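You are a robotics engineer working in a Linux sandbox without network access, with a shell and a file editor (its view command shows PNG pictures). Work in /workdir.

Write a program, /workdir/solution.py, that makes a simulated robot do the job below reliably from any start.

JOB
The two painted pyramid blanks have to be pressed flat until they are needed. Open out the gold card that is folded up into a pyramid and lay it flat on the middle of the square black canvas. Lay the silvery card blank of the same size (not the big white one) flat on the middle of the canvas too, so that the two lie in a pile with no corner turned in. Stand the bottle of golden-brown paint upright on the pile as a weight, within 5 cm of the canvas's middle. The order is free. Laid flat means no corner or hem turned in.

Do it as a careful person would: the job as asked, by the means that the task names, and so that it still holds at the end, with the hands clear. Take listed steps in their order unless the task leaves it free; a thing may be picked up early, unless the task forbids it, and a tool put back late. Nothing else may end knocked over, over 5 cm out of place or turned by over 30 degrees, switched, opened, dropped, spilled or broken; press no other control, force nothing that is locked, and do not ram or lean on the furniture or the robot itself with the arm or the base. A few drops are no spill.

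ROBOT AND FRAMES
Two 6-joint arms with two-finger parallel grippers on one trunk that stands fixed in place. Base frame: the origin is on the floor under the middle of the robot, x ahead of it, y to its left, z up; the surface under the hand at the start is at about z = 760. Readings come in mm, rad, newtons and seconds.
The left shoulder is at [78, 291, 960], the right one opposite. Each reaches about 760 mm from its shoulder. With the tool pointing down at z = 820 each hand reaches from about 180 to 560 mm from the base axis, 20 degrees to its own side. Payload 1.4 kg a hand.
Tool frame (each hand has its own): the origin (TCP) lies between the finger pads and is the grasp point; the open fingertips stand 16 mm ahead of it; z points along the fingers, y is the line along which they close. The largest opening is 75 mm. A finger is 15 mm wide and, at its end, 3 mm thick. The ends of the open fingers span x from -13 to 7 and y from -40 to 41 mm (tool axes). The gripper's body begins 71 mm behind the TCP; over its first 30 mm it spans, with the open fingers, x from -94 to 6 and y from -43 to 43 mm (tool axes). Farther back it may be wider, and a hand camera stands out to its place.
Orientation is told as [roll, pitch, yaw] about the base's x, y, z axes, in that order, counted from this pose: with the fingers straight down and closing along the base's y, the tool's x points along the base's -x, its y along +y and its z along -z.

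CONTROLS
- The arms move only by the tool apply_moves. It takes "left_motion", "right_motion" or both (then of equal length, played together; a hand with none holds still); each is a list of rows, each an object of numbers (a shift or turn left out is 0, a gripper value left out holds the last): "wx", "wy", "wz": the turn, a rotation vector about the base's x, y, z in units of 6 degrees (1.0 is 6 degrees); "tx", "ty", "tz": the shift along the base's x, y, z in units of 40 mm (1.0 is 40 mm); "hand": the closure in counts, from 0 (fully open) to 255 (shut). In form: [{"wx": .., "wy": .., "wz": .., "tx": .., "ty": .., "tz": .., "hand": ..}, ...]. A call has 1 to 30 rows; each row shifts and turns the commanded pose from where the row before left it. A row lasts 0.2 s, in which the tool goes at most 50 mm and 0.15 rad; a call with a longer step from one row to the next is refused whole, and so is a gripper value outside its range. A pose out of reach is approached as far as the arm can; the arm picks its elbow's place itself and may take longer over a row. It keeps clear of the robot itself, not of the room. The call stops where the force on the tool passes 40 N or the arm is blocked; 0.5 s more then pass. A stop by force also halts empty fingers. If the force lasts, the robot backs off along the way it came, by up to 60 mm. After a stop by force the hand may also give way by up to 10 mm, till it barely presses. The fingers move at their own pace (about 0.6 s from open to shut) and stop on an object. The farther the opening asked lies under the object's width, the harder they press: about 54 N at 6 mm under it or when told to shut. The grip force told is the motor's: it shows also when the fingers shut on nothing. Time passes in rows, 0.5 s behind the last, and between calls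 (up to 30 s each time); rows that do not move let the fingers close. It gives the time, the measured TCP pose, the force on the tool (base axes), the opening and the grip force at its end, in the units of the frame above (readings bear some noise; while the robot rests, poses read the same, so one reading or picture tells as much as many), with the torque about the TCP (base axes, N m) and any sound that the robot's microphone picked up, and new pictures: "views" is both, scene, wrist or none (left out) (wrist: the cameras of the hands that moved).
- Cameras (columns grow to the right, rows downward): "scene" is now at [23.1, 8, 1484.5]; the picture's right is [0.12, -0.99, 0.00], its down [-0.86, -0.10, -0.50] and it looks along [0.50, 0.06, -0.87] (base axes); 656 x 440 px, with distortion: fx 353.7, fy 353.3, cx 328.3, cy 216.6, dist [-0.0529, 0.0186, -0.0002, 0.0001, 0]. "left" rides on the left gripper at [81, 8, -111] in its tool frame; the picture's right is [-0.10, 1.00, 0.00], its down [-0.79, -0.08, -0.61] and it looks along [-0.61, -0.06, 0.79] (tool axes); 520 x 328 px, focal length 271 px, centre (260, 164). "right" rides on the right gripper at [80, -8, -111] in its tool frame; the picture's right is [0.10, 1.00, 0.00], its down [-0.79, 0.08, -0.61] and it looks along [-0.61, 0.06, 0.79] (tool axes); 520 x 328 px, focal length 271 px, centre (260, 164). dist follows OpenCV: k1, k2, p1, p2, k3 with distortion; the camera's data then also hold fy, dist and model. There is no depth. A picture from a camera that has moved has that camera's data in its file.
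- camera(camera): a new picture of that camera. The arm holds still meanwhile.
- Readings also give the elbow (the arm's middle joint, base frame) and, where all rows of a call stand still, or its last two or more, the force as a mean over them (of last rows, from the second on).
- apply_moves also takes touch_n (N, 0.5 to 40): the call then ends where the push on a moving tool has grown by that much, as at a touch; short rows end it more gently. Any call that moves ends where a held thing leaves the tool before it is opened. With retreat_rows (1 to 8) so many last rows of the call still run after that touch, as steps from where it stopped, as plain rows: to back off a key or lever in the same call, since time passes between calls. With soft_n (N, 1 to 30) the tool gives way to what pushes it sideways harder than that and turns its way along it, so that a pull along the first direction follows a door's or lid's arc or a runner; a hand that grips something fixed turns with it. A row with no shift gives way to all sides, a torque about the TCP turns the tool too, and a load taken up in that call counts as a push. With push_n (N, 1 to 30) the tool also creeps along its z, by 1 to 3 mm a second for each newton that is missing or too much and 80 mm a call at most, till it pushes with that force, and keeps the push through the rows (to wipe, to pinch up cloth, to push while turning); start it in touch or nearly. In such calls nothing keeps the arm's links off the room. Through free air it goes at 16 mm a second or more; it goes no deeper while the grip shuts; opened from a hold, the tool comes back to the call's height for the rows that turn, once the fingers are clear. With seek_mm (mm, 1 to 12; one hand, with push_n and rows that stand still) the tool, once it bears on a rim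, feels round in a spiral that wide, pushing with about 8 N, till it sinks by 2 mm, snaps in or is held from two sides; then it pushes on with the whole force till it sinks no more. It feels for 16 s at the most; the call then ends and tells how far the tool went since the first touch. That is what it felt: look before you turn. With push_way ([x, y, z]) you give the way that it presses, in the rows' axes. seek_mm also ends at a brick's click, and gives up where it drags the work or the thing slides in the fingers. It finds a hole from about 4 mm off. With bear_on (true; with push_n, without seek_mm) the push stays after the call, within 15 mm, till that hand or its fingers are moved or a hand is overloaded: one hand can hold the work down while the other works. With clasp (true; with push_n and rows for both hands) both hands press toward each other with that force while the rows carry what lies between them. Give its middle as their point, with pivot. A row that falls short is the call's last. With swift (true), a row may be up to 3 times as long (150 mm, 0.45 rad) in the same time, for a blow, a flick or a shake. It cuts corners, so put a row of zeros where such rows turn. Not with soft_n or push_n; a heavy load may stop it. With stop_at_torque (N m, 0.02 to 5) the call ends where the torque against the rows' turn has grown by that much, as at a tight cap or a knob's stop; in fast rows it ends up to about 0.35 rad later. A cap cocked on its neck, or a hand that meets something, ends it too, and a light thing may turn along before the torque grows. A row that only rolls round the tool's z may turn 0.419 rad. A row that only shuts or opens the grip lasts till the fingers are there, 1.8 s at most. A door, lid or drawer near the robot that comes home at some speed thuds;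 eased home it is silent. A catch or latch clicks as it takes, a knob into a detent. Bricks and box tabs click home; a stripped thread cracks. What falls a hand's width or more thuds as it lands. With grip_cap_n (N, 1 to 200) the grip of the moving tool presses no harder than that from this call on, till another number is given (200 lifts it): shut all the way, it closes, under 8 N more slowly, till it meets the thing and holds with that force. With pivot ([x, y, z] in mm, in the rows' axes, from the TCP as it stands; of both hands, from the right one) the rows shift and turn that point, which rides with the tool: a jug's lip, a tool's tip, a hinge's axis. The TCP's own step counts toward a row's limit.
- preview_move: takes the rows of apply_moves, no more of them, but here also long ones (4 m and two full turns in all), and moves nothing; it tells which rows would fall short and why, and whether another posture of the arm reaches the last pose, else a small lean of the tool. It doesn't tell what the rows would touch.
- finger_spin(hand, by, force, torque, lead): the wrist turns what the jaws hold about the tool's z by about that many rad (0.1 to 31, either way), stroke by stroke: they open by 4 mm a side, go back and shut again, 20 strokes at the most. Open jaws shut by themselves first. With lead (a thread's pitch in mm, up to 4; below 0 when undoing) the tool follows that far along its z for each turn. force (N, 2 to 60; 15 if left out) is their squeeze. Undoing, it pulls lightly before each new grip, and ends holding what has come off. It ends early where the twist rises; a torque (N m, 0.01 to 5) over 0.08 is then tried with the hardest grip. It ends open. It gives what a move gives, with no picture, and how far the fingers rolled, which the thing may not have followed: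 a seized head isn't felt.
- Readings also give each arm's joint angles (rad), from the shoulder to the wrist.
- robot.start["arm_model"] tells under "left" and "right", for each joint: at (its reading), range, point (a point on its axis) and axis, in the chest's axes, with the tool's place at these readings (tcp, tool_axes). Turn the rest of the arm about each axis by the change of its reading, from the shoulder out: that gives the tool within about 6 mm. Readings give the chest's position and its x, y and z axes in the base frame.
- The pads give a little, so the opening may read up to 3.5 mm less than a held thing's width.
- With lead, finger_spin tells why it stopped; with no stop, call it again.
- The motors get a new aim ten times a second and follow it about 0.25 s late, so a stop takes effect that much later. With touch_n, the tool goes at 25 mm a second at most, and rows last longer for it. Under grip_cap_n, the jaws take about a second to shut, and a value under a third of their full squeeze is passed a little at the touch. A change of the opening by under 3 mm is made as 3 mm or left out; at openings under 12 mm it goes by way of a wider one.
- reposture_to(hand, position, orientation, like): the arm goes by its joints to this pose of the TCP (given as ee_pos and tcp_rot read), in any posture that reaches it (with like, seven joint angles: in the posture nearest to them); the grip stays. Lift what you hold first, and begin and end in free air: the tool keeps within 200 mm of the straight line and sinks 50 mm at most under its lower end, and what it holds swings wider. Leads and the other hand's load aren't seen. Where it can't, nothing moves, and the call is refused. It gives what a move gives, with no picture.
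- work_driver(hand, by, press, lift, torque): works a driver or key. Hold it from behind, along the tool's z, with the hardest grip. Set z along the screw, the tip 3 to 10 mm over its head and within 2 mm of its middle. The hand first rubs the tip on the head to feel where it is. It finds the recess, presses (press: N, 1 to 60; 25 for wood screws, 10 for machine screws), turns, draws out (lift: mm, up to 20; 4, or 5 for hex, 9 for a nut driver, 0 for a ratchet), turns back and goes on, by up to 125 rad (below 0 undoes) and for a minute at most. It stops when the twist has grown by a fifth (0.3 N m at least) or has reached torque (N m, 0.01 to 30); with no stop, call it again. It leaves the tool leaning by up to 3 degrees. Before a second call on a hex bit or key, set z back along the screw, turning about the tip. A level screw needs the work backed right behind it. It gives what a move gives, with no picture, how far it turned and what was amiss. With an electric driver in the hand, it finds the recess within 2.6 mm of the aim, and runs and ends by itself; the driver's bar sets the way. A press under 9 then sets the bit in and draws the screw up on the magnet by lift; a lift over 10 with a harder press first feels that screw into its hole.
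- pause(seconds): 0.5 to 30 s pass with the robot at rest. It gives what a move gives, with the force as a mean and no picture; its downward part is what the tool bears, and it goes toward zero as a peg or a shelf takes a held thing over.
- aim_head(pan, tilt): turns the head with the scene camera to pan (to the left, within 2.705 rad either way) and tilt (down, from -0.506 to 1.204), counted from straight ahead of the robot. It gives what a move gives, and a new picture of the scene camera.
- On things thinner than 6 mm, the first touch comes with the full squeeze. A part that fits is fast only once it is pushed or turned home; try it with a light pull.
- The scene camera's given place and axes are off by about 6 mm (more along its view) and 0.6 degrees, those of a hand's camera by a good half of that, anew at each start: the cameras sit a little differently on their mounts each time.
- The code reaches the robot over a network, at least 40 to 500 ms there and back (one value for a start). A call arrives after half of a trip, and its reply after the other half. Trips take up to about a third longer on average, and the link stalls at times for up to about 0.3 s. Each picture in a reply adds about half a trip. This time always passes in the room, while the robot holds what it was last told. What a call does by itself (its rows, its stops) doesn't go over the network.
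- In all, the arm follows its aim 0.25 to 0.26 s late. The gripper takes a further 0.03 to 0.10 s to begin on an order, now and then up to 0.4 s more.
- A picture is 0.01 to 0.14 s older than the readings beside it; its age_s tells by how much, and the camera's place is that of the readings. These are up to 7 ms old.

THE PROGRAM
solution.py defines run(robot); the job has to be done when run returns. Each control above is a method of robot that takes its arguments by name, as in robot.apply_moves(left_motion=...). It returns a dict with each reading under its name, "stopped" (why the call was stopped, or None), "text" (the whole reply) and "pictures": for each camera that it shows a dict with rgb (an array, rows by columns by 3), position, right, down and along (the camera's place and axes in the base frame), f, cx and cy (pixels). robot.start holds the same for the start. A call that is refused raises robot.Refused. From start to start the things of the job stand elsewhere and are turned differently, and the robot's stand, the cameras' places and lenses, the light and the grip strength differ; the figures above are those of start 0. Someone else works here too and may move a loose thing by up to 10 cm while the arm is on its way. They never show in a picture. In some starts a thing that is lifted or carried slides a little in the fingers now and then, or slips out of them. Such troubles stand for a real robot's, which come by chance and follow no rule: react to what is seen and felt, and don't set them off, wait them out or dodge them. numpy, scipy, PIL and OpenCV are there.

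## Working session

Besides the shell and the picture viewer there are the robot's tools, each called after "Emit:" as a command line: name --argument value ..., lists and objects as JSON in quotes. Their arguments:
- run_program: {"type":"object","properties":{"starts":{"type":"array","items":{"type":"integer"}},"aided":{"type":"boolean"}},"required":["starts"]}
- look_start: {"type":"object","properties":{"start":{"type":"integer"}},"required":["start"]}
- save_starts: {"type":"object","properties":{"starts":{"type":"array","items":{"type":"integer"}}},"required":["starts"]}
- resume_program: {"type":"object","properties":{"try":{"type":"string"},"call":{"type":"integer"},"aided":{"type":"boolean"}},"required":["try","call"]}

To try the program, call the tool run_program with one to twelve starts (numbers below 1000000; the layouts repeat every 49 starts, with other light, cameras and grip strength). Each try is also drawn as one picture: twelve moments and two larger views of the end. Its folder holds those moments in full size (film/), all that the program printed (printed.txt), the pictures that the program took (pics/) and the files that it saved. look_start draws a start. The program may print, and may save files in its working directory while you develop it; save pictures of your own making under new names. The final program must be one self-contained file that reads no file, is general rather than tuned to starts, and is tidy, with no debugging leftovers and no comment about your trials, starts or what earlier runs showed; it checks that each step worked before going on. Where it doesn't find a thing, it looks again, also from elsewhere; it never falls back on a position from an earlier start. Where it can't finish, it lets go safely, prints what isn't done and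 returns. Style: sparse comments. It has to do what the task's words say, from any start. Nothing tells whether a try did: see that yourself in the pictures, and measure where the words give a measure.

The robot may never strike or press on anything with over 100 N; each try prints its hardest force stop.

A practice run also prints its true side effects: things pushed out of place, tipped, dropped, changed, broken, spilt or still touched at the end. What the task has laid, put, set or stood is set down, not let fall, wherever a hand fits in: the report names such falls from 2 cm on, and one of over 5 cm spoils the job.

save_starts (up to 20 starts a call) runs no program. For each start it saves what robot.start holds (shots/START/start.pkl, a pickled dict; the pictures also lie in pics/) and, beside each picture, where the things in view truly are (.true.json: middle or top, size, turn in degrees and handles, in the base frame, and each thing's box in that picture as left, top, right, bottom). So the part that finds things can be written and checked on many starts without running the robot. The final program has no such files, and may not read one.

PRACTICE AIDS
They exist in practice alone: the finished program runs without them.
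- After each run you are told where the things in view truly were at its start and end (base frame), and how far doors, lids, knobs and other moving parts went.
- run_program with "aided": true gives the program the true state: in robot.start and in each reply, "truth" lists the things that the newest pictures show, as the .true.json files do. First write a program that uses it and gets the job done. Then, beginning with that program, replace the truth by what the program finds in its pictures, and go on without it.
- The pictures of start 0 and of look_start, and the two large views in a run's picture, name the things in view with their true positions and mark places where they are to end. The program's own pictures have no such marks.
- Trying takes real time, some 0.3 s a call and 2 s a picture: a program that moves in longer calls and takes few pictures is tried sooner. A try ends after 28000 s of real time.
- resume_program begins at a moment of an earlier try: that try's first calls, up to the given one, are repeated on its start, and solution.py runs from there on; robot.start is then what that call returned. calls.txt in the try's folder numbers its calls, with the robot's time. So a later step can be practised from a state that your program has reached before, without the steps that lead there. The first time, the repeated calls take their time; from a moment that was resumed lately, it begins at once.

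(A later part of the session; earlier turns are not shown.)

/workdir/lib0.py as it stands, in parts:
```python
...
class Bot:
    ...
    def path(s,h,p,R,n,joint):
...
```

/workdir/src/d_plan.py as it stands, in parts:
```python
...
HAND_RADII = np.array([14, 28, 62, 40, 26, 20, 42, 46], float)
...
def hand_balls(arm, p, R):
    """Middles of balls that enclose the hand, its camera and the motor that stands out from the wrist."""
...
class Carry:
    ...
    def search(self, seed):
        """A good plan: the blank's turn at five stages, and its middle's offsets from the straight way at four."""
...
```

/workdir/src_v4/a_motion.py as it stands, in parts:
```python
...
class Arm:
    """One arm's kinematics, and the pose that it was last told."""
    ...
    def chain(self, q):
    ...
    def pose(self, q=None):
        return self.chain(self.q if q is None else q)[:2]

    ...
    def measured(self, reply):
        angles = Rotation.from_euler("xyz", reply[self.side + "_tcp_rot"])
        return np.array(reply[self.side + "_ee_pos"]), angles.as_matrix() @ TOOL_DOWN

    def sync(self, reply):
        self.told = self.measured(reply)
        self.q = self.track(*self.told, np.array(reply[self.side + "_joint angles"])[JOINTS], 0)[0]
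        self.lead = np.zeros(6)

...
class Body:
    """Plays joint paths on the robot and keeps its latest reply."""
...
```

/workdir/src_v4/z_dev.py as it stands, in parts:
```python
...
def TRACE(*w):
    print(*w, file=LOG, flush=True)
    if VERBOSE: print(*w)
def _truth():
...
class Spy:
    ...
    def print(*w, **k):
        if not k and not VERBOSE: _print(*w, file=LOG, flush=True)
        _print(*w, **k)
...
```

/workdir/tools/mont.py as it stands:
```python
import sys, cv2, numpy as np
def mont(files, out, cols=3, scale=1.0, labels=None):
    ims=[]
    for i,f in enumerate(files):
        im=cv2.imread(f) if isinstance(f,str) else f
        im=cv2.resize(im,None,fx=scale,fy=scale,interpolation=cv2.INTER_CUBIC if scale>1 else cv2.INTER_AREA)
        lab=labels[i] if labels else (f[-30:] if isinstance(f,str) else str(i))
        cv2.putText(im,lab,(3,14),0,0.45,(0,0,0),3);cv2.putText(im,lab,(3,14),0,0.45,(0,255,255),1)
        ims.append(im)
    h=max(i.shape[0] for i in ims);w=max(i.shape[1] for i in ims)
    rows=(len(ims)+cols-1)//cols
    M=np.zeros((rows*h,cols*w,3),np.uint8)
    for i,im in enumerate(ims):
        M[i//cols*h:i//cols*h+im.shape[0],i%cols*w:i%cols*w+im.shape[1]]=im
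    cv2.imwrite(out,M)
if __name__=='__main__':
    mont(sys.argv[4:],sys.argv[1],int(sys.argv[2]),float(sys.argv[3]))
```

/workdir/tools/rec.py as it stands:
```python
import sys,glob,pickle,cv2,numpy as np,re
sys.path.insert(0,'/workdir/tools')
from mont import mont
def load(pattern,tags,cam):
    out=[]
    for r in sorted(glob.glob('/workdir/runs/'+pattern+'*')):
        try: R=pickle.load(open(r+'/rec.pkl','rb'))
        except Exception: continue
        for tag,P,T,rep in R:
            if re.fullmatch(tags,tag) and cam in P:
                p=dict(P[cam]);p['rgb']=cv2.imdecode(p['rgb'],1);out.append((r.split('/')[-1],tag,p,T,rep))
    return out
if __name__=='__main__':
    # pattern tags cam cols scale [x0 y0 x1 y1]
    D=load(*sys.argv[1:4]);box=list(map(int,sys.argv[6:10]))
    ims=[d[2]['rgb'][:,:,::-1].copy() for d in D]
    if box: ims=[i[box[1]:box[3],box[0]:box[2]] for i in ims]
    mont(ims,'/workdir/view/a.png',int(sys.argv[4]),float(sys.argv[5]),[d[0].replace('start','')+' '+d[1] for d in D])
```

View /workdir/view/a.png

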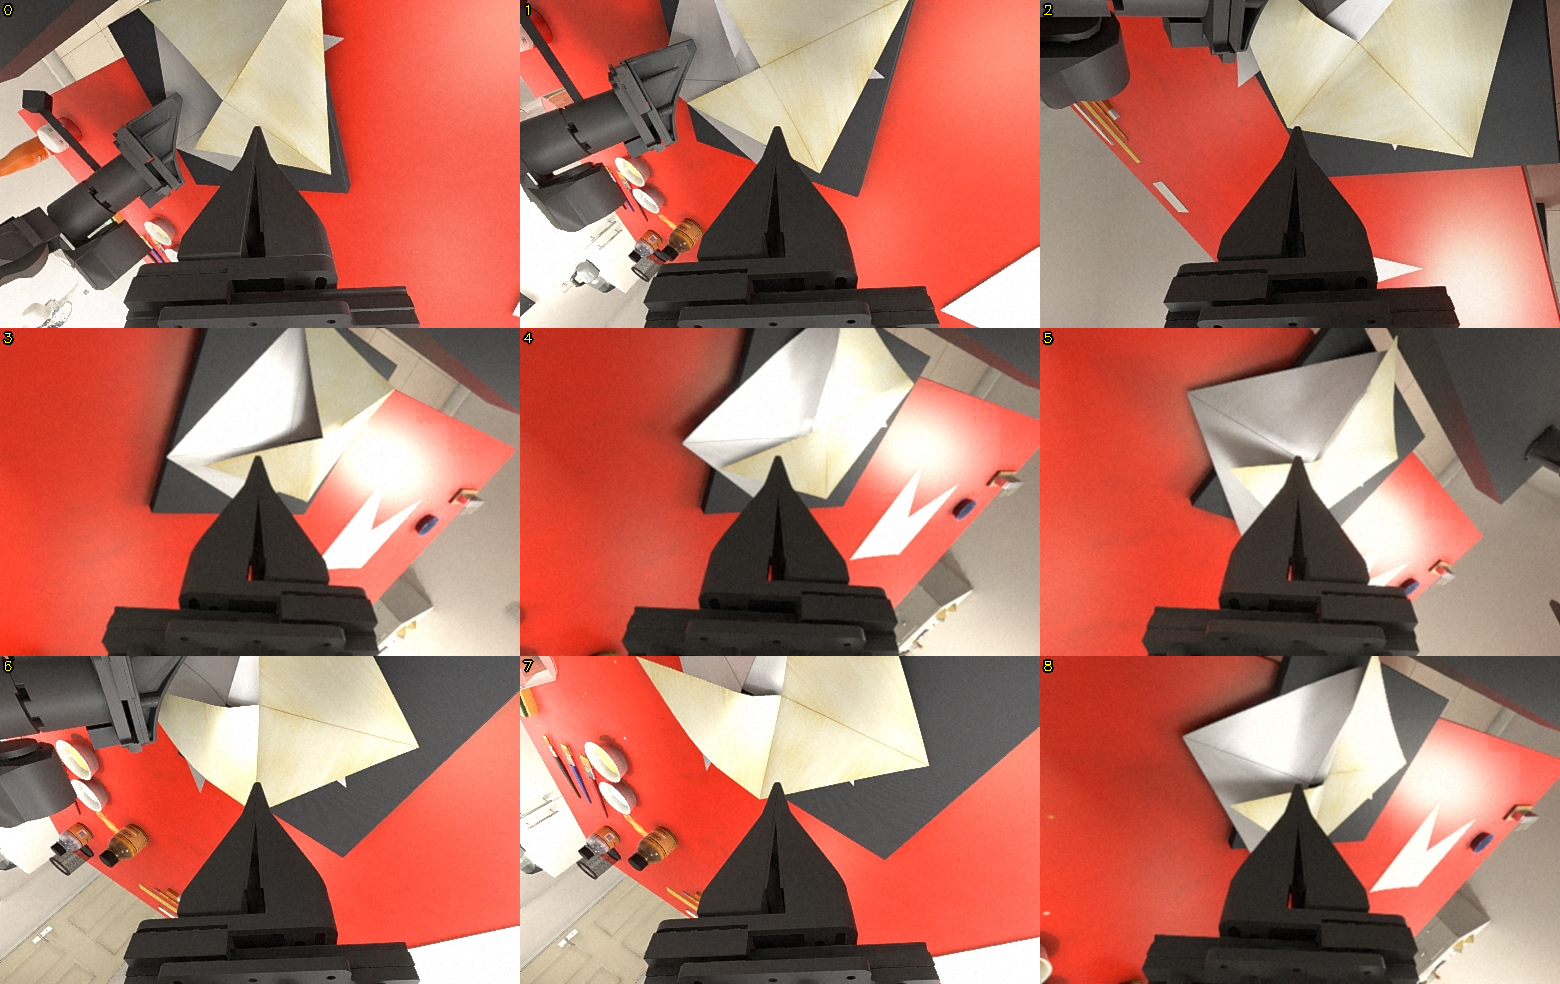

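```bash
cd /workdir && grep -v '^left_\|^right_\|^le$\|^lef' runs/034_start135/log.txt | cut -c1-230 | head -30; echo; grep -v '^left_\|^right_\|^le$\|^lef' runs/034_start120/log.txt | cut -c1-200 | tail -32; sed -n 108,124p runs/034_start120/calls.txt | cut -c1-250
```

```text
[3] LOOK can [368.  83.  56.] sil [329, 55, 345, 0] gold [367, 64, 536, 88] bot [394, -282, 760] [0.9  0.82 0.79 0.76]
    TRUE can [369  81] sil [325  51] c309 az -15 top 7 open 1.0 gold [362  61] c362 az 178 top 91 open 0.73 w [564 436] bot [ 387 -278] z 0.0 tilt 0
bare [225.  42. -15.] -29
room [0. 0. 0.] az 36 bottle gap 170 [30. 35. 48. 61. 74. 91.] {'slant': 46, 'strain': 0, 'stand': 107, 'clutter': 99, 'beside': 21}
touch left tip z 756 lag -4 held 12 now 0.0
mount [1.6 2.2 1.2]
hover corner [19.  7.  2.]
touch right tip z 790 lag -1 held 9 now 0.5
miss ahead -2.7 aside 12.6 True
touch right tip z 790 lag -2 held 8 now 0.3
miss ahead 18.3 aside -4.3 True
creep -1/0.2/11 -1/0.7/5 0/0.5/12 0/0.2/10 -2/2.4/3
grip 1.4
carried 1.4
[46] LOOK can [267.  61.  53.] sil [121, 34, 50, 0] gold [134, 71, 244, 85] bot [497, -260, 760] [0.48 0.75 0.7  0.67]
    TRUE can [268  59] sil [112  34] c97 az 48 top 65 open 1.0 gold [126  71] c141 az -115 top 100 open 0.8 w [564 436] bot [ 488 -256] z 0.0 tilt 0
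[51] LOOK can [267.  61.  53.] sil [118, 35, 50, 0] gold [133, 76, 244, 85] bot [495, -259, 760] [0.47 0.82 0.71 0.76]
    TRUE can [268  59] sil [112  35] c99 az 50 top 20 open 1.0 gold [125  76] c143 az -116 top 100 open 0.77 w [564 436] bot [ 488 -256] z 0.0 tilt 0
bare [28. 27.  1.] 39
Trouble: a place is out of reach
[54] LOOK can [267.  61.  53.] sil [118, 35, 50, 0] gold [133, 76, 244, 85] bot [496, -259, 760] [0.52 0.82 0.71 0.76]
    TRUE can [268  59] sil [112  35] c99 az 50 top 20 open 1.0 gold [125  76] c143 az -116 top 100 open 0.77 w [564 436] bot [ 488 -256] z 0.0 tilt 0
bare [28. 27.  1.] 38
Trouble: a place is out of reach
[57] LOOK can [267.  61.  53.] sil [118, 35, 50, 0] gold [134, 77, 244, 85] bot [495, -259, 760] [0.52 0.81 0.71 0.76]
    TRUE can [268  59] sil [112  35] c99 az 50 top 20 open 1.0 gold [125  76] c143 az -116 top 100 open 0.77 w [564 436] bot [ 488 -256] z 0.0 tilt 0
bare [28. 27.  1.] 39
Trouble: a place is out of reach
[60] LOOK can [267.  61.  53.] sil [118, 35, 50, 0] gold [133, 77, 244, 85] bot [495, -259, 760] [0.52 0.82 0.71 0.76]
    TRUE can [268  59] sil [112  35] c99 az 50 top 20 open 1.0 gold [125  76] c143 az -116 top 100 open 0.77 w [564 436] bot [ 488 -256] z 0.0 tilt 0

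  STOP call 124 None t: 258.7
  STOP call 125 None t: 259.7
  STOP call 126 None t: 260.7
  STOP call 127 None t: 261.8
  STOP call 128 None t: 262.7
  STOP call 129 None t: 263.8
  STOP call 130 None t: 264.8
  STOP call 131 None t: 265.8
  STOP call 132 None t: 266.8
  STOP call 133 None t: 267.8
  STOP call 134 None t: 268.8
  STOP call 135 None t: 269.8
  STOP call 136 None t: 270.8
  STOP call 137 None t: 271.8
  STOP call 138 None t: 272.8
  STOP call 139 None t: 273.8
  STOP call 140 None t: 274.8
  STOP call 141 None t: 275.8
  STOP call 142 None t: 276.8
  STOP call 143 None t: 277.8
  STOP call 144 None t: 278.8
Trouble: no surface is felt
  STOP call 145 None t: 279.8
Trouble: a move was stopped
[149] LOOK can [289.  18.  30.] sil [11, 1, 36, 0] gold [-6, -14, 230, 33] bot None [0.67 0.46 0.74 0.75 0.5 ]
    TRUE can [291  23] sil [9 4] c13 az 35 top 21 open 1.0 gold [-11 -18] c3 az -130 top 47 open 1.0 w [514 436] bot [ -36 -490] z 197.0 tilt 12
[152] LOOK can [289.  20.  28.] sil [8, 4, 34, 0] gold [-9, -16, 229, 29] bot None [0.67 0.54 0.74 0.75 0.51]
    TRUE can [291  23] sil [9 4] c13 az 35 top 21 open 1.0 gold [-11 -18] c3 az -130 top 47 open 1.0 w [514 436] bot [ -95 -489] z 196.0 tilt 12
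[155] LOOK can [292.  18.  29.] sil [7, 3, 36, 0] gold [-8, -15, 229, 31] bot None [0.67 0.49 0.76 0.76 0.5 ]
    TRUE can [291  23] sil [9 4] c13 az 35 top 21 open 1.0 gold [-11 -18] c3 az -130 top 47 open 1.0 w [514 436] bot [ -95 -488] z 196.0 tilt 12
Trouble: not found: bottle
Not done: the gold card does not lie flat; the bottle does not stand on the canvas's middle
108 228.9 s apply_moves
109 229.9 s apply_moves
110 230.9 s apply_moves
111 232.3 s apply_moves
112 233.5 s apply_moves
113 236.3 s apply_moves
114 239.2 s apply_moves
115 241.8 s apply_moves
116 244.3 s apply_moves
117 247.2 s apply_moves
118 248.6 s apply_moves
119 254.2 s apply_moves
120 254.5 s camera
121 255.7 s apply_moves
122 256.7 s apply_moves
123 257.7 s apply_moves
124 258.7 s apply_moves
```

View /workdir/runs/034_start135/film.png

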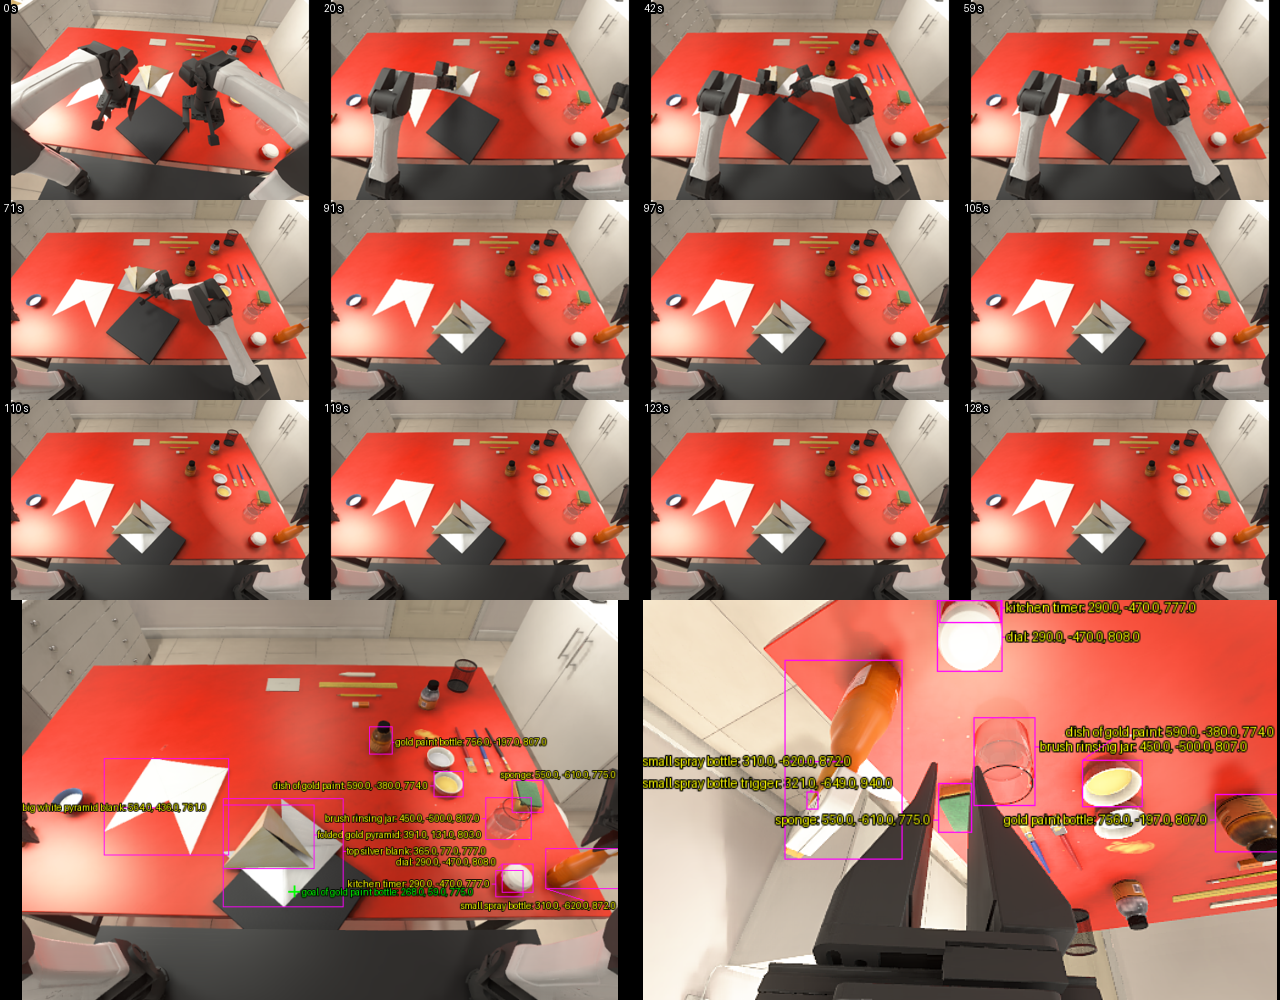

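```bash
cd /workdir && cat tools/exp.py build.py && cat > /tmp/e6.py <<'E'
_play = Body.play
def play(self, paths, *a, **k):
    import sys
    if sys._getframe(1).f_code.co_name != 'draw_silver': return _play(self, paths, *a, **k)
    (arm, path), = paths.items()
    n = max(3, len(path) // 11)
    for i in range(0, len(path), n):
        _play(self, {arm: path[i:i + n]}, views='both')
        TRACE('piece', i, np.round(arm.pose()[0]), np.round(arm.measured(self.reply)[0]), self.reply['right_contact_force'], _truth())
    raise SystemExit
Body.play = play
_r2 = run
def run(robot):
    try: _r2(robot)
    except SystemExit: pass
E
python tools/exp.py /tmp/e6.py
```

```text
import sys,subprocess
# python tools/exp.py file.py  -> dev build + appended experiment
subprocess.run(['python','/workdir/build.py'])
open('/workdir/solution.py','a').write('\n'+open(sys.argv[1]).read())
import sys,glob,re
final='final' in sys.argv
parts=[]
for f in sorted(glob.glob('/workdir/src/[a-y]_*.py'))+([] if final else ['/workdir/src/z_dev.py']):
    L=[l for l in open(f).read().split('\n') if not re.match(r'from [a-z]_\w+ import \*',l) and not (final and l.endswith('#dev'))]
    parts.append('\n'.join(L).strip('\n'))
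s=parts[0]
for p in parts[1:]: s+='\n\n\n'+p
open('/workdir/solution.py','w').write(s+'\n')
compile(s,'solution.py','exec')
```

Emit:
run_program --starts '[135]' --aided true

```text
start 135: the program ran to its end; ended at 89 s after 54 calls; force stops 0; side effects: none; picture: runs/035_start135/film.png
truly, at the start (base frame, mm): folded gold pyramid middle [726.0, 142.0, 792.0], its own corners [[603.0, 150.0, 767.0], [603.0, 141.0, 767.0], [789.0, 32.0, 762.0], [795.0, 248.0, 762.0]], 73% lying open; middle of the canvas top [369.0, 81.0, 775.0], turned -33.0 degrees; top silver blank middle [672.0, 139.0, 764.0], its own corners [[774.0, 1.0, 764.0], [828.0, 210.0, 761.0], [615.0, 264.0, 767.0], [558.0, 59.0, 766.0]], 100% lying open; gold paint bottle middle [756.0, -197.0, 807.0], turned -9.0 degrees; black canvas panel middle [369.0, 81.0, 768.0], turned -33.0 degrees; dial middle [290.0, -470.0, 808.0], turned to 0.0 degrees (shut 0.0, open 355.0); kitchen timer middle [290.0, -470.0, 777.0], turned 100.0 degrees
truly, at the end (base frame, mm): folded gold pyramid middle [405.0, 140.0, 798.0], its own corners [[331.0, 36.0, 783.0], [356.0, 21.0, 783.0], [530.0, 147.0, 760.0], [341.0, 250.0, 772.0]], 77% lying open; middle of the canvas top [256.0, 62.0, 775.0], turned -19.0 degrees; top silver blank middle [363.0, 80.0, 775.0], its own corners [[531.0, 110.0, 760.0], [370.0, 251.0, 767.0], [226.0, 85.0, 780.0], [384.0, -58.0, 776.0]], 100% lying open; gold paint bottle middle [756.0, -197.0, 807.0], turned -9.0 degrees; black canvas panel middle [256.0, 62.0, 768.0], turned -19.0 degrees; dish of gold paint middle [590.0, -380.0, 774.0], turned 90.0 degrees; gold paint cap middle [756.0, -197.0, 849.0], turned -9.0 degrees; big white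 pyramid blank middle [564.0, 436.0, 761.0], its own corners [[425.0, 594.0, 762.0], [361.0, 334.0, 761.0], [656.0, 286.0, 764.0], [698.0, 545.0, 765.0]], 100% lying open; dish of silver paint middle [690.0, -380.0, 774.0], turned 90.0 degrees
truly, parts that move: dial turns from 0 (shut) to 355 (open) degrees: 0 at the start, 0 to 0 on the way, 0 at the end
```

```bash
cd /workdir && grep piece runs/035_start135/log.txt | cut -c1-190; python - <<'E'
import sys
sys.path.insert(0,'tools')
from rec import *
D=load('035_start135','draw_silver','scene')
ims=[d[2]['rgb'][:,:,::-1].copy()[110:400,200:540] for d in D[1:10]]
mont(ims,'view/a.png',3,1.5,[str(i) for i in range(len(ims))])
E
```

```text
piece 0 [566.  82. 822.] [567.  79. 821.] [4.5, 1.6, -2.7] can [369  81] sil [322  47] c303 az -14 top 48 open 1.0 gold [348  55] c349 az 180 top 87 open 0.73 w [564 436] bot [ 387 -278] z 0
piece 3 [541.  72. 822.] [546.  70. 824.] [7.3, 5.0, -3.1] can [365  81] sil [303  41] c283 az -13 top 52 open 1.0 gold [331  51] c331 az -179 top 88 open 0.72 w [564 436] bot [ 391 -278] z 
piece 6 [516.  61. 822.] [522.  56. 824.] [5.7, 3.9, -2.7] can [344  80] sil [297  35] c276 az -11 top 53 open 1.0 gold [329  50] c329 az -176 top 89 open 0.75 w [564 436] bot [ 412 -277] z 
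piece 9 [492.  46. 822.] [497.  44. 826.] [6.5, 3.4, -4.5] can [319  77] sil [291  33] c269 az -7 top 55 open 1.0 gold [327  53] c326 az -171 top 89 open 0.77 w [564 436] bot [ 437 -274] z 0
piece 12 [469.  30. 822.] [475.  28. 826.] [5.1, 3.0, -2.8] can [292  72] sil [288  33] c266 az -2 top 56 open 1.0 gold [324  56] c324 az -165 top 89 open 0.77 w [564 436] bot [ 464 -269] z 
piece 15 [447.  14. 822.] [453.  12. 826.] [4.2, 2.2, -2.8] can [258  63] sil [288  37] c267 az 5 top 59 open 1.0 gold [322  66] c323 az -158 top 90 open 0.76 w [564 436] bot [ 498 -260] z 0
piece 18 [428.   1. 822.] [429.  -0. 823.] [4.0, 2.4, -2.9] can [256  62] sil [243  44] c224 az 18 top 58 open 1.0 gold [284  71] c287 az -149 top 89 open 0.77 w [564 436] bot [ 500 -259] z 
piece 21 [413.  -7. 822.] [412.  -9. 822.] [-0.2, 2.0, -1.6] can [256  62] sil [222  47] c197 az 24 top 58 open 1.0 gold [259  71] c263 az -143 top 90 open 0.78 w [564 436] bot [ 500 -259] z
piece 24 [398. -16. 822.] [401. -16. 826.] [-2.7, 0.2, -0.1] can [256  62] sil [190  40] c172 az 31 top 64 open 1.0 gold [231  74] c236 az -137 top 92 open 0.8 w [564 436] bot [ 500 -259] z 
piece 27 [383. -24. 822.] [383. -25. 821.] [-6.3, -0.9, 1.9] can [256  62] sil [150  37] c134 az 41 top 62 open 1.0 gold [185  74] c194 az -126 top 93 open 0.79 w [564 436] bot [ 500 -259] z
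piece 30 [373. -28. 822.] [371. -28. 822.] [-6.4, -1.1, 2.2] can [256  62] sil [123  33] c108 az 48 top 64 open 1.0 gold [153  75] c165 az -118 top 95 open 0.79 w [564 436] bot [ 500 -259] z
```

View /workdir/view/a.png

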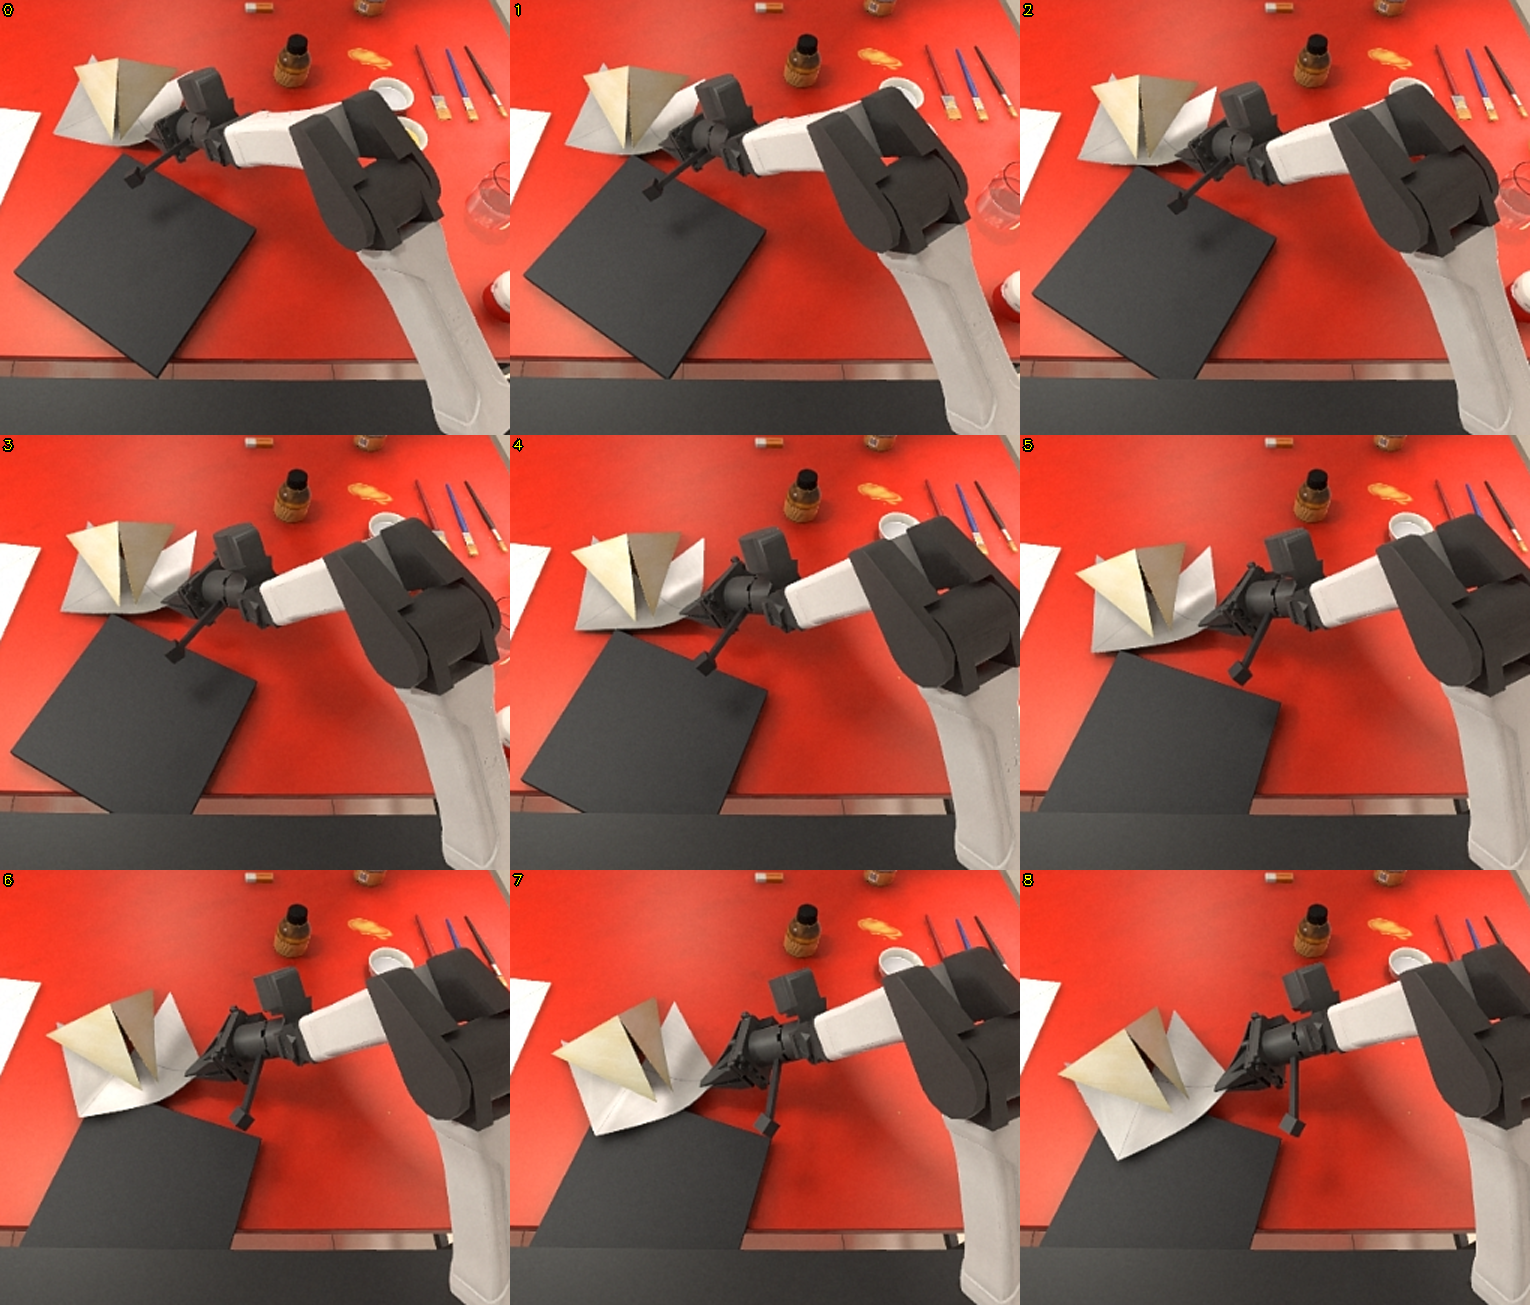

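```bash
cd /workdir && python - <<'E'
import glob,re,numpy as np
def nums(s): return np.array([float(x) for x in re.findall(r'-?\d+\.?\d*',s)])
out=[];pins=[]
for d in sorted(glob.glob('runs/0[23]*')):
    try: L=open(d+'/log.txt').read().split('\n')
    except: continue
    T=[l for l in L if 'TRUE can' in l]
    if len(T)<2: continue
    c=[nums(re.search(r'can \[(.*?)\]',t).group(1)) for t in T]
    out.append((d[5:],int(np.linalg.norm(c[-1]-c[0]))))
    prev=None;pin=None
    for l in L:
        if 'TRUE can' in l and 'gold' in l:
            m=re.search(r'sil \[(.*?)\] c(\d+) az (\S+) top (\d+).*gold \[(.*?)\] c(\d+) az (\S+) top (\d+)',l)
            if not m: continue
            cur=(nums(m.group(1)),float(m.group(3)),nums(m.group(5)),float(m.group(7)),int(m.group(4)),int(m.group(8)))
            if pin and way is not None and '034_start108' not in d or pin and way is not None and not any('034_start108' in p[0] for p in pins):
                a=np.radians(prev[1]);R=np.array([[np.cos(a),np.sin(a)],[-np.sin(a),np.cos(a)]])
                pins.append((d[5:],(R@(prev[2]-prev[0])).round(),round((prev[3]-prev[1])%360),(R@way[:2]).round(),(R@(cur[2]-cur[0])).round(),(cur[0]-prev[0]).round(),cur[4],cur[5]))
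            prev=cur;pin=None;way=None
        if l.startswith('pin'): pin=1
        if l.startswith('slid'): way=nums(l)
print(len(out),[o for o in out if o[1]>4])
for p in pins: print(*p)
E
grep -n "bottle\|aside\|STOP" runs/034_start120/log.txt | grep -v "LOOK\|TRUE" | head -24 | cut -c1-160; grep -A3 "call 119" runs/034_start120/log.txt
```

```text
45 [('021_start0', 5), ('024_start80', 24), ('026_start100', 21), ('034_start135', 103)]
025_start60 [ 3. 33.] 193 [-32. -34.] [-25.   2.] [-2.  2.] 21 46
025_start72 [ 8. 18.] 201 [-36. -21.] [-29.   0.] [-1.  2.] 21 41
025_start80 [ 4. 19.] 195 [-28. -21.] [-27.   3.] [ 2. -1.] 21 48
026_start100 [-11.  28.] 196 [-17. -32.] [-26.   8.] [ 6. -4.] 21 44
026_start102 [35.  5.] 206 [-63.  -8.] [-25.  -7.] [-4.  1.] 20 49
026_start104 [-2. 18.] 194 [-24. -18.] [-22.  -5.] [-4.  4.] 21 49
026_start105 [-1. 18.] 198 [-27. -21.] [-28.   1.] [-1.  0.] 21 44
026_start110 [ 1. 15.] 197 [-27. -16.] [-24.   6.] [-2. -1.] 21 48
026_start117 [ 9. 33.] 196 [-36. -36.] [-20.  -2.] [2. 6.] 21 47
032_start100 [-6. -1.] 190 [-26.  -2.] [-28.  -5.] [2. 4.] 21 48
032_start103 [ 5. 45.] 194 [-33. -47.] [-21.  12.] [ 2. -1.] 21 39
032_start110 [ 0. 25.] 195 [-27. -25.] [-29.   8.] [-2.  0.] 21 50
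032_start117 [ 5. 28.] 196 [-32. -28.] [-23.  -0.] [3. 7.] 21 49
032_start98 [36. 14.] 199 [-61. -17.] [-15.  -9.] [-1.  7.] 21 44
033_start107 [75. 28.] 228 [-98. -33.] [-6. -3.] [11.  9.] 21 45
033_start108 [14. 25.] 200 [-52. -29.] [-36.  -2.] [0. 2.] 20 47
033_start109 [ 6. 25.] 192 [-38. -28.] [-27.   5.] [2. 1.] 21 46
033_start111 [-9. 12.] 198 [-26. -17.] [-29.  -1.] [-3.  4.] 21 48
033_start113 [-7. 22.] 202 [-26. -26.] [-27.   2.] [-2.  6.] 21 48
034_start108 [ 7. 33.] 196 [-46. -38.] [12. 33.] [ -1. -38.] 38 44
034_start111 [-8. 11.] 197 [-28. -16.] [-27.  -2.] [0. 3.] 21 48
034_start114 [-10.  14.] 196 [-25. -15.] [-28.   2.] [0. 2.] 21 50
034_start115 [11. 17.] 198 [-43. -20.] [-27.  -2.] [4. 6.] 21 47
034_start116 [ 8. 11.] 197 [-41. -16.] [-27.  -1.] [2. 2.] 21 46
034_start118 [-12.  13.] 196 [-25. -18.] [-30.  -5.] [-3.  3.] 21 47
034_start119 [ 8. 24.] 195 [-40. -24.] [-31.   5.] [ 2. -1.] 21 44
034_start120 [ 5. 16.] 195 [-43. -19.] [-31.  -6.] [-6. -2.] 21 45
034_start125 [-11.  20.] 196 [-23. -22.] [-27.  -1.] [-1. 10.] 21 48
4:room [0. 0. 0.] az 38 bottle gap -20 [31. 35. 42. 50. 66. 87.] {'slant': 42, 'strain': 0, 'stand': 15, 'clutter': 69, 'beside': 21}
5:aside to [ 360. -420.  760.]
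7:bottle tilt 30 miss [11.  4. 81.] 0.79
8:bottle tilt 30 miss [-6.  3. 34.] 0.79
9:bottle tilt 30 miss [-1.  1. 24.] 0.8
10:bottle tilt 30 miss [ 1. -0. -1.] 0.8
12:bottle over 36.1 sag 3 9 true z 10.0 tilt 2 at [  58. -439.]
17:room [0. 0. 0.] az 38 bottle gap 77 [31. 42. 49. 58. 74. 87.] {'slant': 43, 'strain': 0, 'stand': 15, 'clutter': 69, 'beside': 21}
22:miss ahead 22.0 aside -5.7 True
44:bottle tilt 30 miss [14.  7. 80.] 0.75
45:bottle tilt 30 miss [-5.  1. 34.] 0.75
46:bottle tilt 30 miss [-4.  0. 24.] 0.77
47:bottle tilt 30 miss [ 2.  0. -1.] 0.76
49:  STOP call 119 None t: 254.2
55:bottle over 36.4 sag 3 0 true z 28.0 tilt 3 at [ -8. -65.]
56:  STOP call 121 None t: 255.7
62:  STOP call 122 None t: 256.7
68:  STOP call 123 None t: 257.7
74:  STOP call 124 None t: 258.7
80:  STOP call 125 None t: 259.7
86:  STOP call 126 None t: 260.7
92:  STOP call 127 None t: 261.8
98:  STOP call 128 None t: 262.7
104:  STOP call 129 None t: 263.8
  STOP call 119 None t: 254.2
left_ee_pos: [316.9, 50.1, 796.6]
left_tcp_rot: [0.543, 0.007, -2.662]
left_contact_force: [-1.9, 0.9, 3.0]
```

```bash
cd /workdir && cat > /tmp/e7.py <<'E'
def run(robot):
    print(robot.start['text'][:1500])
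    b = Body(robot)
    for a in (b.left, b.right): print(a.side, a.q.round(2), a.limits.round(2).tolist(), a.chain(a.q)[2].round().tolist())
    p = robot.camera(camera='scene')['pictures']['scene']['rgb']
    cv2.imwrite('s.png', p[:, :, ::-1])
E
python tools/exp.py /tmp/e7.py
```

```text
(no output)
```

Emit:
resume_program --try "034_start120" --call 119

```text
start 120: the program ran to its end; ended at 255 s after 1 calls; force stops 0; side effects: gold paint/cap is still touched; folded blank is still touched; picture: runs/036_start120/film.png
truly, at the start (base frame, mm): folded gold pyramid middle [676.0, 142.0, 792.0], its own corners [[553.0, 150.0, 767.0], [553.0, 141.0, 767.0], [739.0, 32.0, 762.0], [745.0, 248.0, 762.0]], 73% lying open; middle of the canvas top [291.0, 23.0, 775.0], turned 120.0 degrees; top silver blank middle [622.0, 139.0, 764.0], its own corners [[724.0, 1.0, 764.0], [778.0, 210.0, 761.0], [565.0, 264.0, 767.0], [508.0, 59.0, 766.0]], 100% lying open; gold paint bottle middle [389.0, -265.0, 807.0], turned -115.0 degrees; black canvas panel middle [291.0, 23.0, 768.0], turned 120.0 degrees; gold paint cap middle [389.0, -265.0, 849.0], turned -115.0 degrees; big white pyramid blank middle [514.0, 436.0, 761.0], its own corners [[375.0, 594.0, 762.0], [311.0, 334.0, 761.0], [606.0, 286.0, 764.0], [648.0, 545.0, 765.0]], 100% lying open; dial middle [240.0, -470.0, 808.0], turned to 0.0 degrees (shut 0.0, open 355.0)
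truly, at the end (base frame, mm): folded gold pyramid middle [294.0, 15.0, 778.0], its own corners [[128.0, -12.0, 776.0], [292.0, -153.0, 777.0], [432.0, 10.0, 782.0], [269.0, 151.0, 784.0]], 100% lying open; middle of the canvas top [291.0, 23.0, 775.0], turned 120.0 degrees; top silver blank middle [283.0, 12.0, 777.0], its own corners [[454.0, -4.0, 777.0], [333.0, 176.0, 778.0], [152.0, 52.0, 777.0], [267.0, -128.0, 779.0]], 100% lying open; gold paint bottle middle [283.0, -42.0, 837.0], turned -62.0 degrees; gold paint cap middle [283.0, -40.0, 880.0], turned -62.0 degrees; black canvas panel middle [291.0, 23.0, 768.0], turned 120.0 degrees; big white pyramid blank middle [514.0, 436.0, 761.0], its own corners [[375.0, 594.0, 762.0], [311.0, 334.0, 761.0], [606.0, 286.0, 764.0], [648.0, 545.0, 765.0]], 100% lying open; dial middle [240.0, -470.0, 808.0], turned to 0.0 degrees (shut 0.0, open 355.0); kitchen timer middle [240.0, -470.0, 777.0], turned 100.0 degrees; dish of gold paint middle [540.0, -380.0, 774.0], turned 90.0 degrees
truly, parts that move: dial turns from 0 (shut) to 355 (open) degrees: 0 at the start, 0 to 0 on the way, 0 at the end
t: 254.2
left_ee_pos: [316.9, 50.0, 796.4]
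left_tcp_rot: [0.543, 0.007, -2.661]
left_contact_force: [-1.9, 1.0, 4.0]
left_wrist_torque: [0.11, 0.08, 0.08]
left_opening: 0.0
left_finger_force: 37.5
left_joint angles: [0.833, 0.267, 0.0, 2.545, -0.199, 1.443, -1.796]
left_elbow: [120.0, 234.2, 1214.9]
right_ee_pos: [281.3, -48.9, 884.9]
right_tcp_rot: [0.007, -0.481, 0.974]
right_contact_force: [-2.4, -7.1, -2.2]
right_wrist_torque: [0.37, 0.06, -0.09]
right_opening: 36.4
right_finger_force: 54.7
right_joint angles: [0.827, 0.052, 0.0, 2.189, 0.424, 1.496, -0.131]
right_elbow: [82.9, -275.1, 1224.1]
right hand out of reach, approached as far as the arm can: row 24 (row 24: the arm would meet the other arm; short by 4.0 mm and 0.017 rad)
right joints allow a turn about the tool's z of: [2.269, 0.0]
chest position: [-0.1, 0.0, 960.0]
chest axes: [[1.0, 0.0, 0.0], [0.0, 1.0, 0.0], [0.0, 0.0, 1.0]]
head pan, tilt: [0.002, 0.951]
left [ 0.83  0.27  2.54 -0.2   1.44 -1.8 ] [[-2.58, 3.02], [-1.54, 2.06], [0.03, 3.05], [-1.54, 1.54], [0.03, 3.11], [-2.06, 2.06]] [[60.0, 300.0, 919.0], [73.0, 285.0, 960.0], [120.0, 234.0, 1215.0], [212.0, 133.0, 1002.0], [260.0, 80.0, 958.0], [246.0, 89.0, 908.0]]
right [ 0.83  0.05  2.19  0.42  1.5  -0.13] [[-2.58, 3.02], [-1.54, 2.06], [0.03, 3.05], [-1.54, 1.54], [0.03, 3.11], [-2.06, 2.06]] [[60.0, -300.0, 919.0], [73.0, -285.0, 960.0], [83.0, -275.0, 1224.0], [238.0, -106.0, 1118.0], [285.0, -55.0, 1071.0], [270.0, -67.0, 1021.0]]
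```

View /workdir/runs/036_start120/s.png

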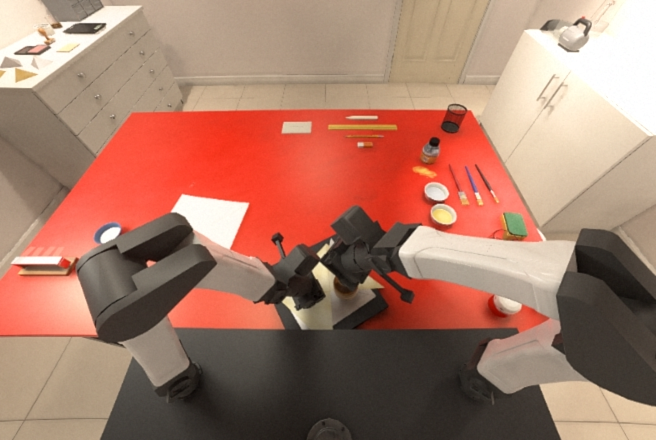

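```bash
cd /workdir && ls shots | head -3; cat > /tmp/clr.py <<'E'
import sys,pickle,glob
sys.path[:0]=['/workdir/tools','/workdir/src']
from rec import load
from d_plan import *
st=pickle.load(open('/workdir/shots/0/start.pkl','rb'))
L,R=Arm(st,'left'),Arm(st,'right')
for name,tag,p,T,rep in load('03[24]','PEEK','scene')+load('026','PEEK','scene'):
    L.sync(rep);R.sync(rep)
    if L.pose()[0][2]>900: continue
    a,b=hand_balls(L,*L.pose()),hand_balls(R,*R.pose())
    d=np.linalg.norm(a[:,None]-b,axis=-1)-HAND_RADII-HAND_RADII[:,None]
    i,j=np.unravel_index(d.argmin(),d.shape)
    print(name[:3],name[9:],round(d.min()),(int(i),int(j)),end=' | ')
E
python /tmp/clr.py
```

```text
0
1
10
032 100 -5 (4, 0) | 032 101 28 (4, 0) | 032 103 69 (2, 0) | 032 110 46 (2, 0) | 032 112 256 (7, 2) | 032 112 28 (4, 1) | 032 117 18 (4, 0) | 032 98 53 (4, 2) | 032 99 1 (4, 0) | 034 111 52 (2, 0) | 034 114 17 (4, 0) | 034 115 -1 (4, 0) | 034 116 14 (4, 0) | 034 118 11 (4, 1) | 034 119 23 (2, 0) | 034 120 0 (7, 2) | 034 125 3 (4, 0) | # notes (dev only)
```

```bash
cd /workdir && cp -r src src_v5 && python - <<'E'
import glob,re,numpy as np
def nums(s): return np.array([float(x) for x in re.findall(r'-?\d+\.?\d*',s)])
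for d in sorted(glob.glob('runs/0[23]*')):
    try: L=open(d+'/log.txt').read().split('\n')
    except: continue
    prev=None;act=False
    for l in L:
        if l.startswith('cap '): act=True
        if 'TRUE can' in l and 'bot [' in l:
            c=nums(re.search(r'can \[(.*?)\]',l).group(1));b=nums(re.search(r'bot \[(.*?)\]',l).group(1))+c
            if prev is not None and not act and np.linalg.norm(b-prev)>8: print(d,'bottle',prev,b)
            prev=b;act=False
    t=[l for l in L if l.startswith('Trouble')]
    if t and d>'runs/025': print(d[5:],sorted(set(x[9:50] for x in t)))
E
```

```text
runs/022_start0 bottle [ 597. -277.] [ 606. -295.]
025_start80 ['the bottle was not brought all the way']
026_start105 ['a move was stopped']
026_start112 ['a pose is out of reach', "the silver card's corner was missed"]
026_start117 ['the bottle is not where it was']
032_start100 ["the silver card's corner was missed"]
032_start112 ['the bottle was not brought all the way']
033_start107 ['the silver card was not brought all the w']
033_start108 ['the bottle is out of reach', 'the silver card was not brought all the w']
033_start109 ['a move was stopped', 'the silver card was not brought all the w']
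033_start111 ['the bottle is out of reach', 'the silver card was not brought all the w']
033_start113 ['the silver card was not brought all the w']
034_start108 ['a move was stopped', 'the cards are not where they were']
runs/034_start120 bottle [ 255. -467.] [ 196. -466.]
034_start120 ['a move was stopped', 'no surface is felt', 'not found: bottle']
034_start135 ['a place is out of reach']
```

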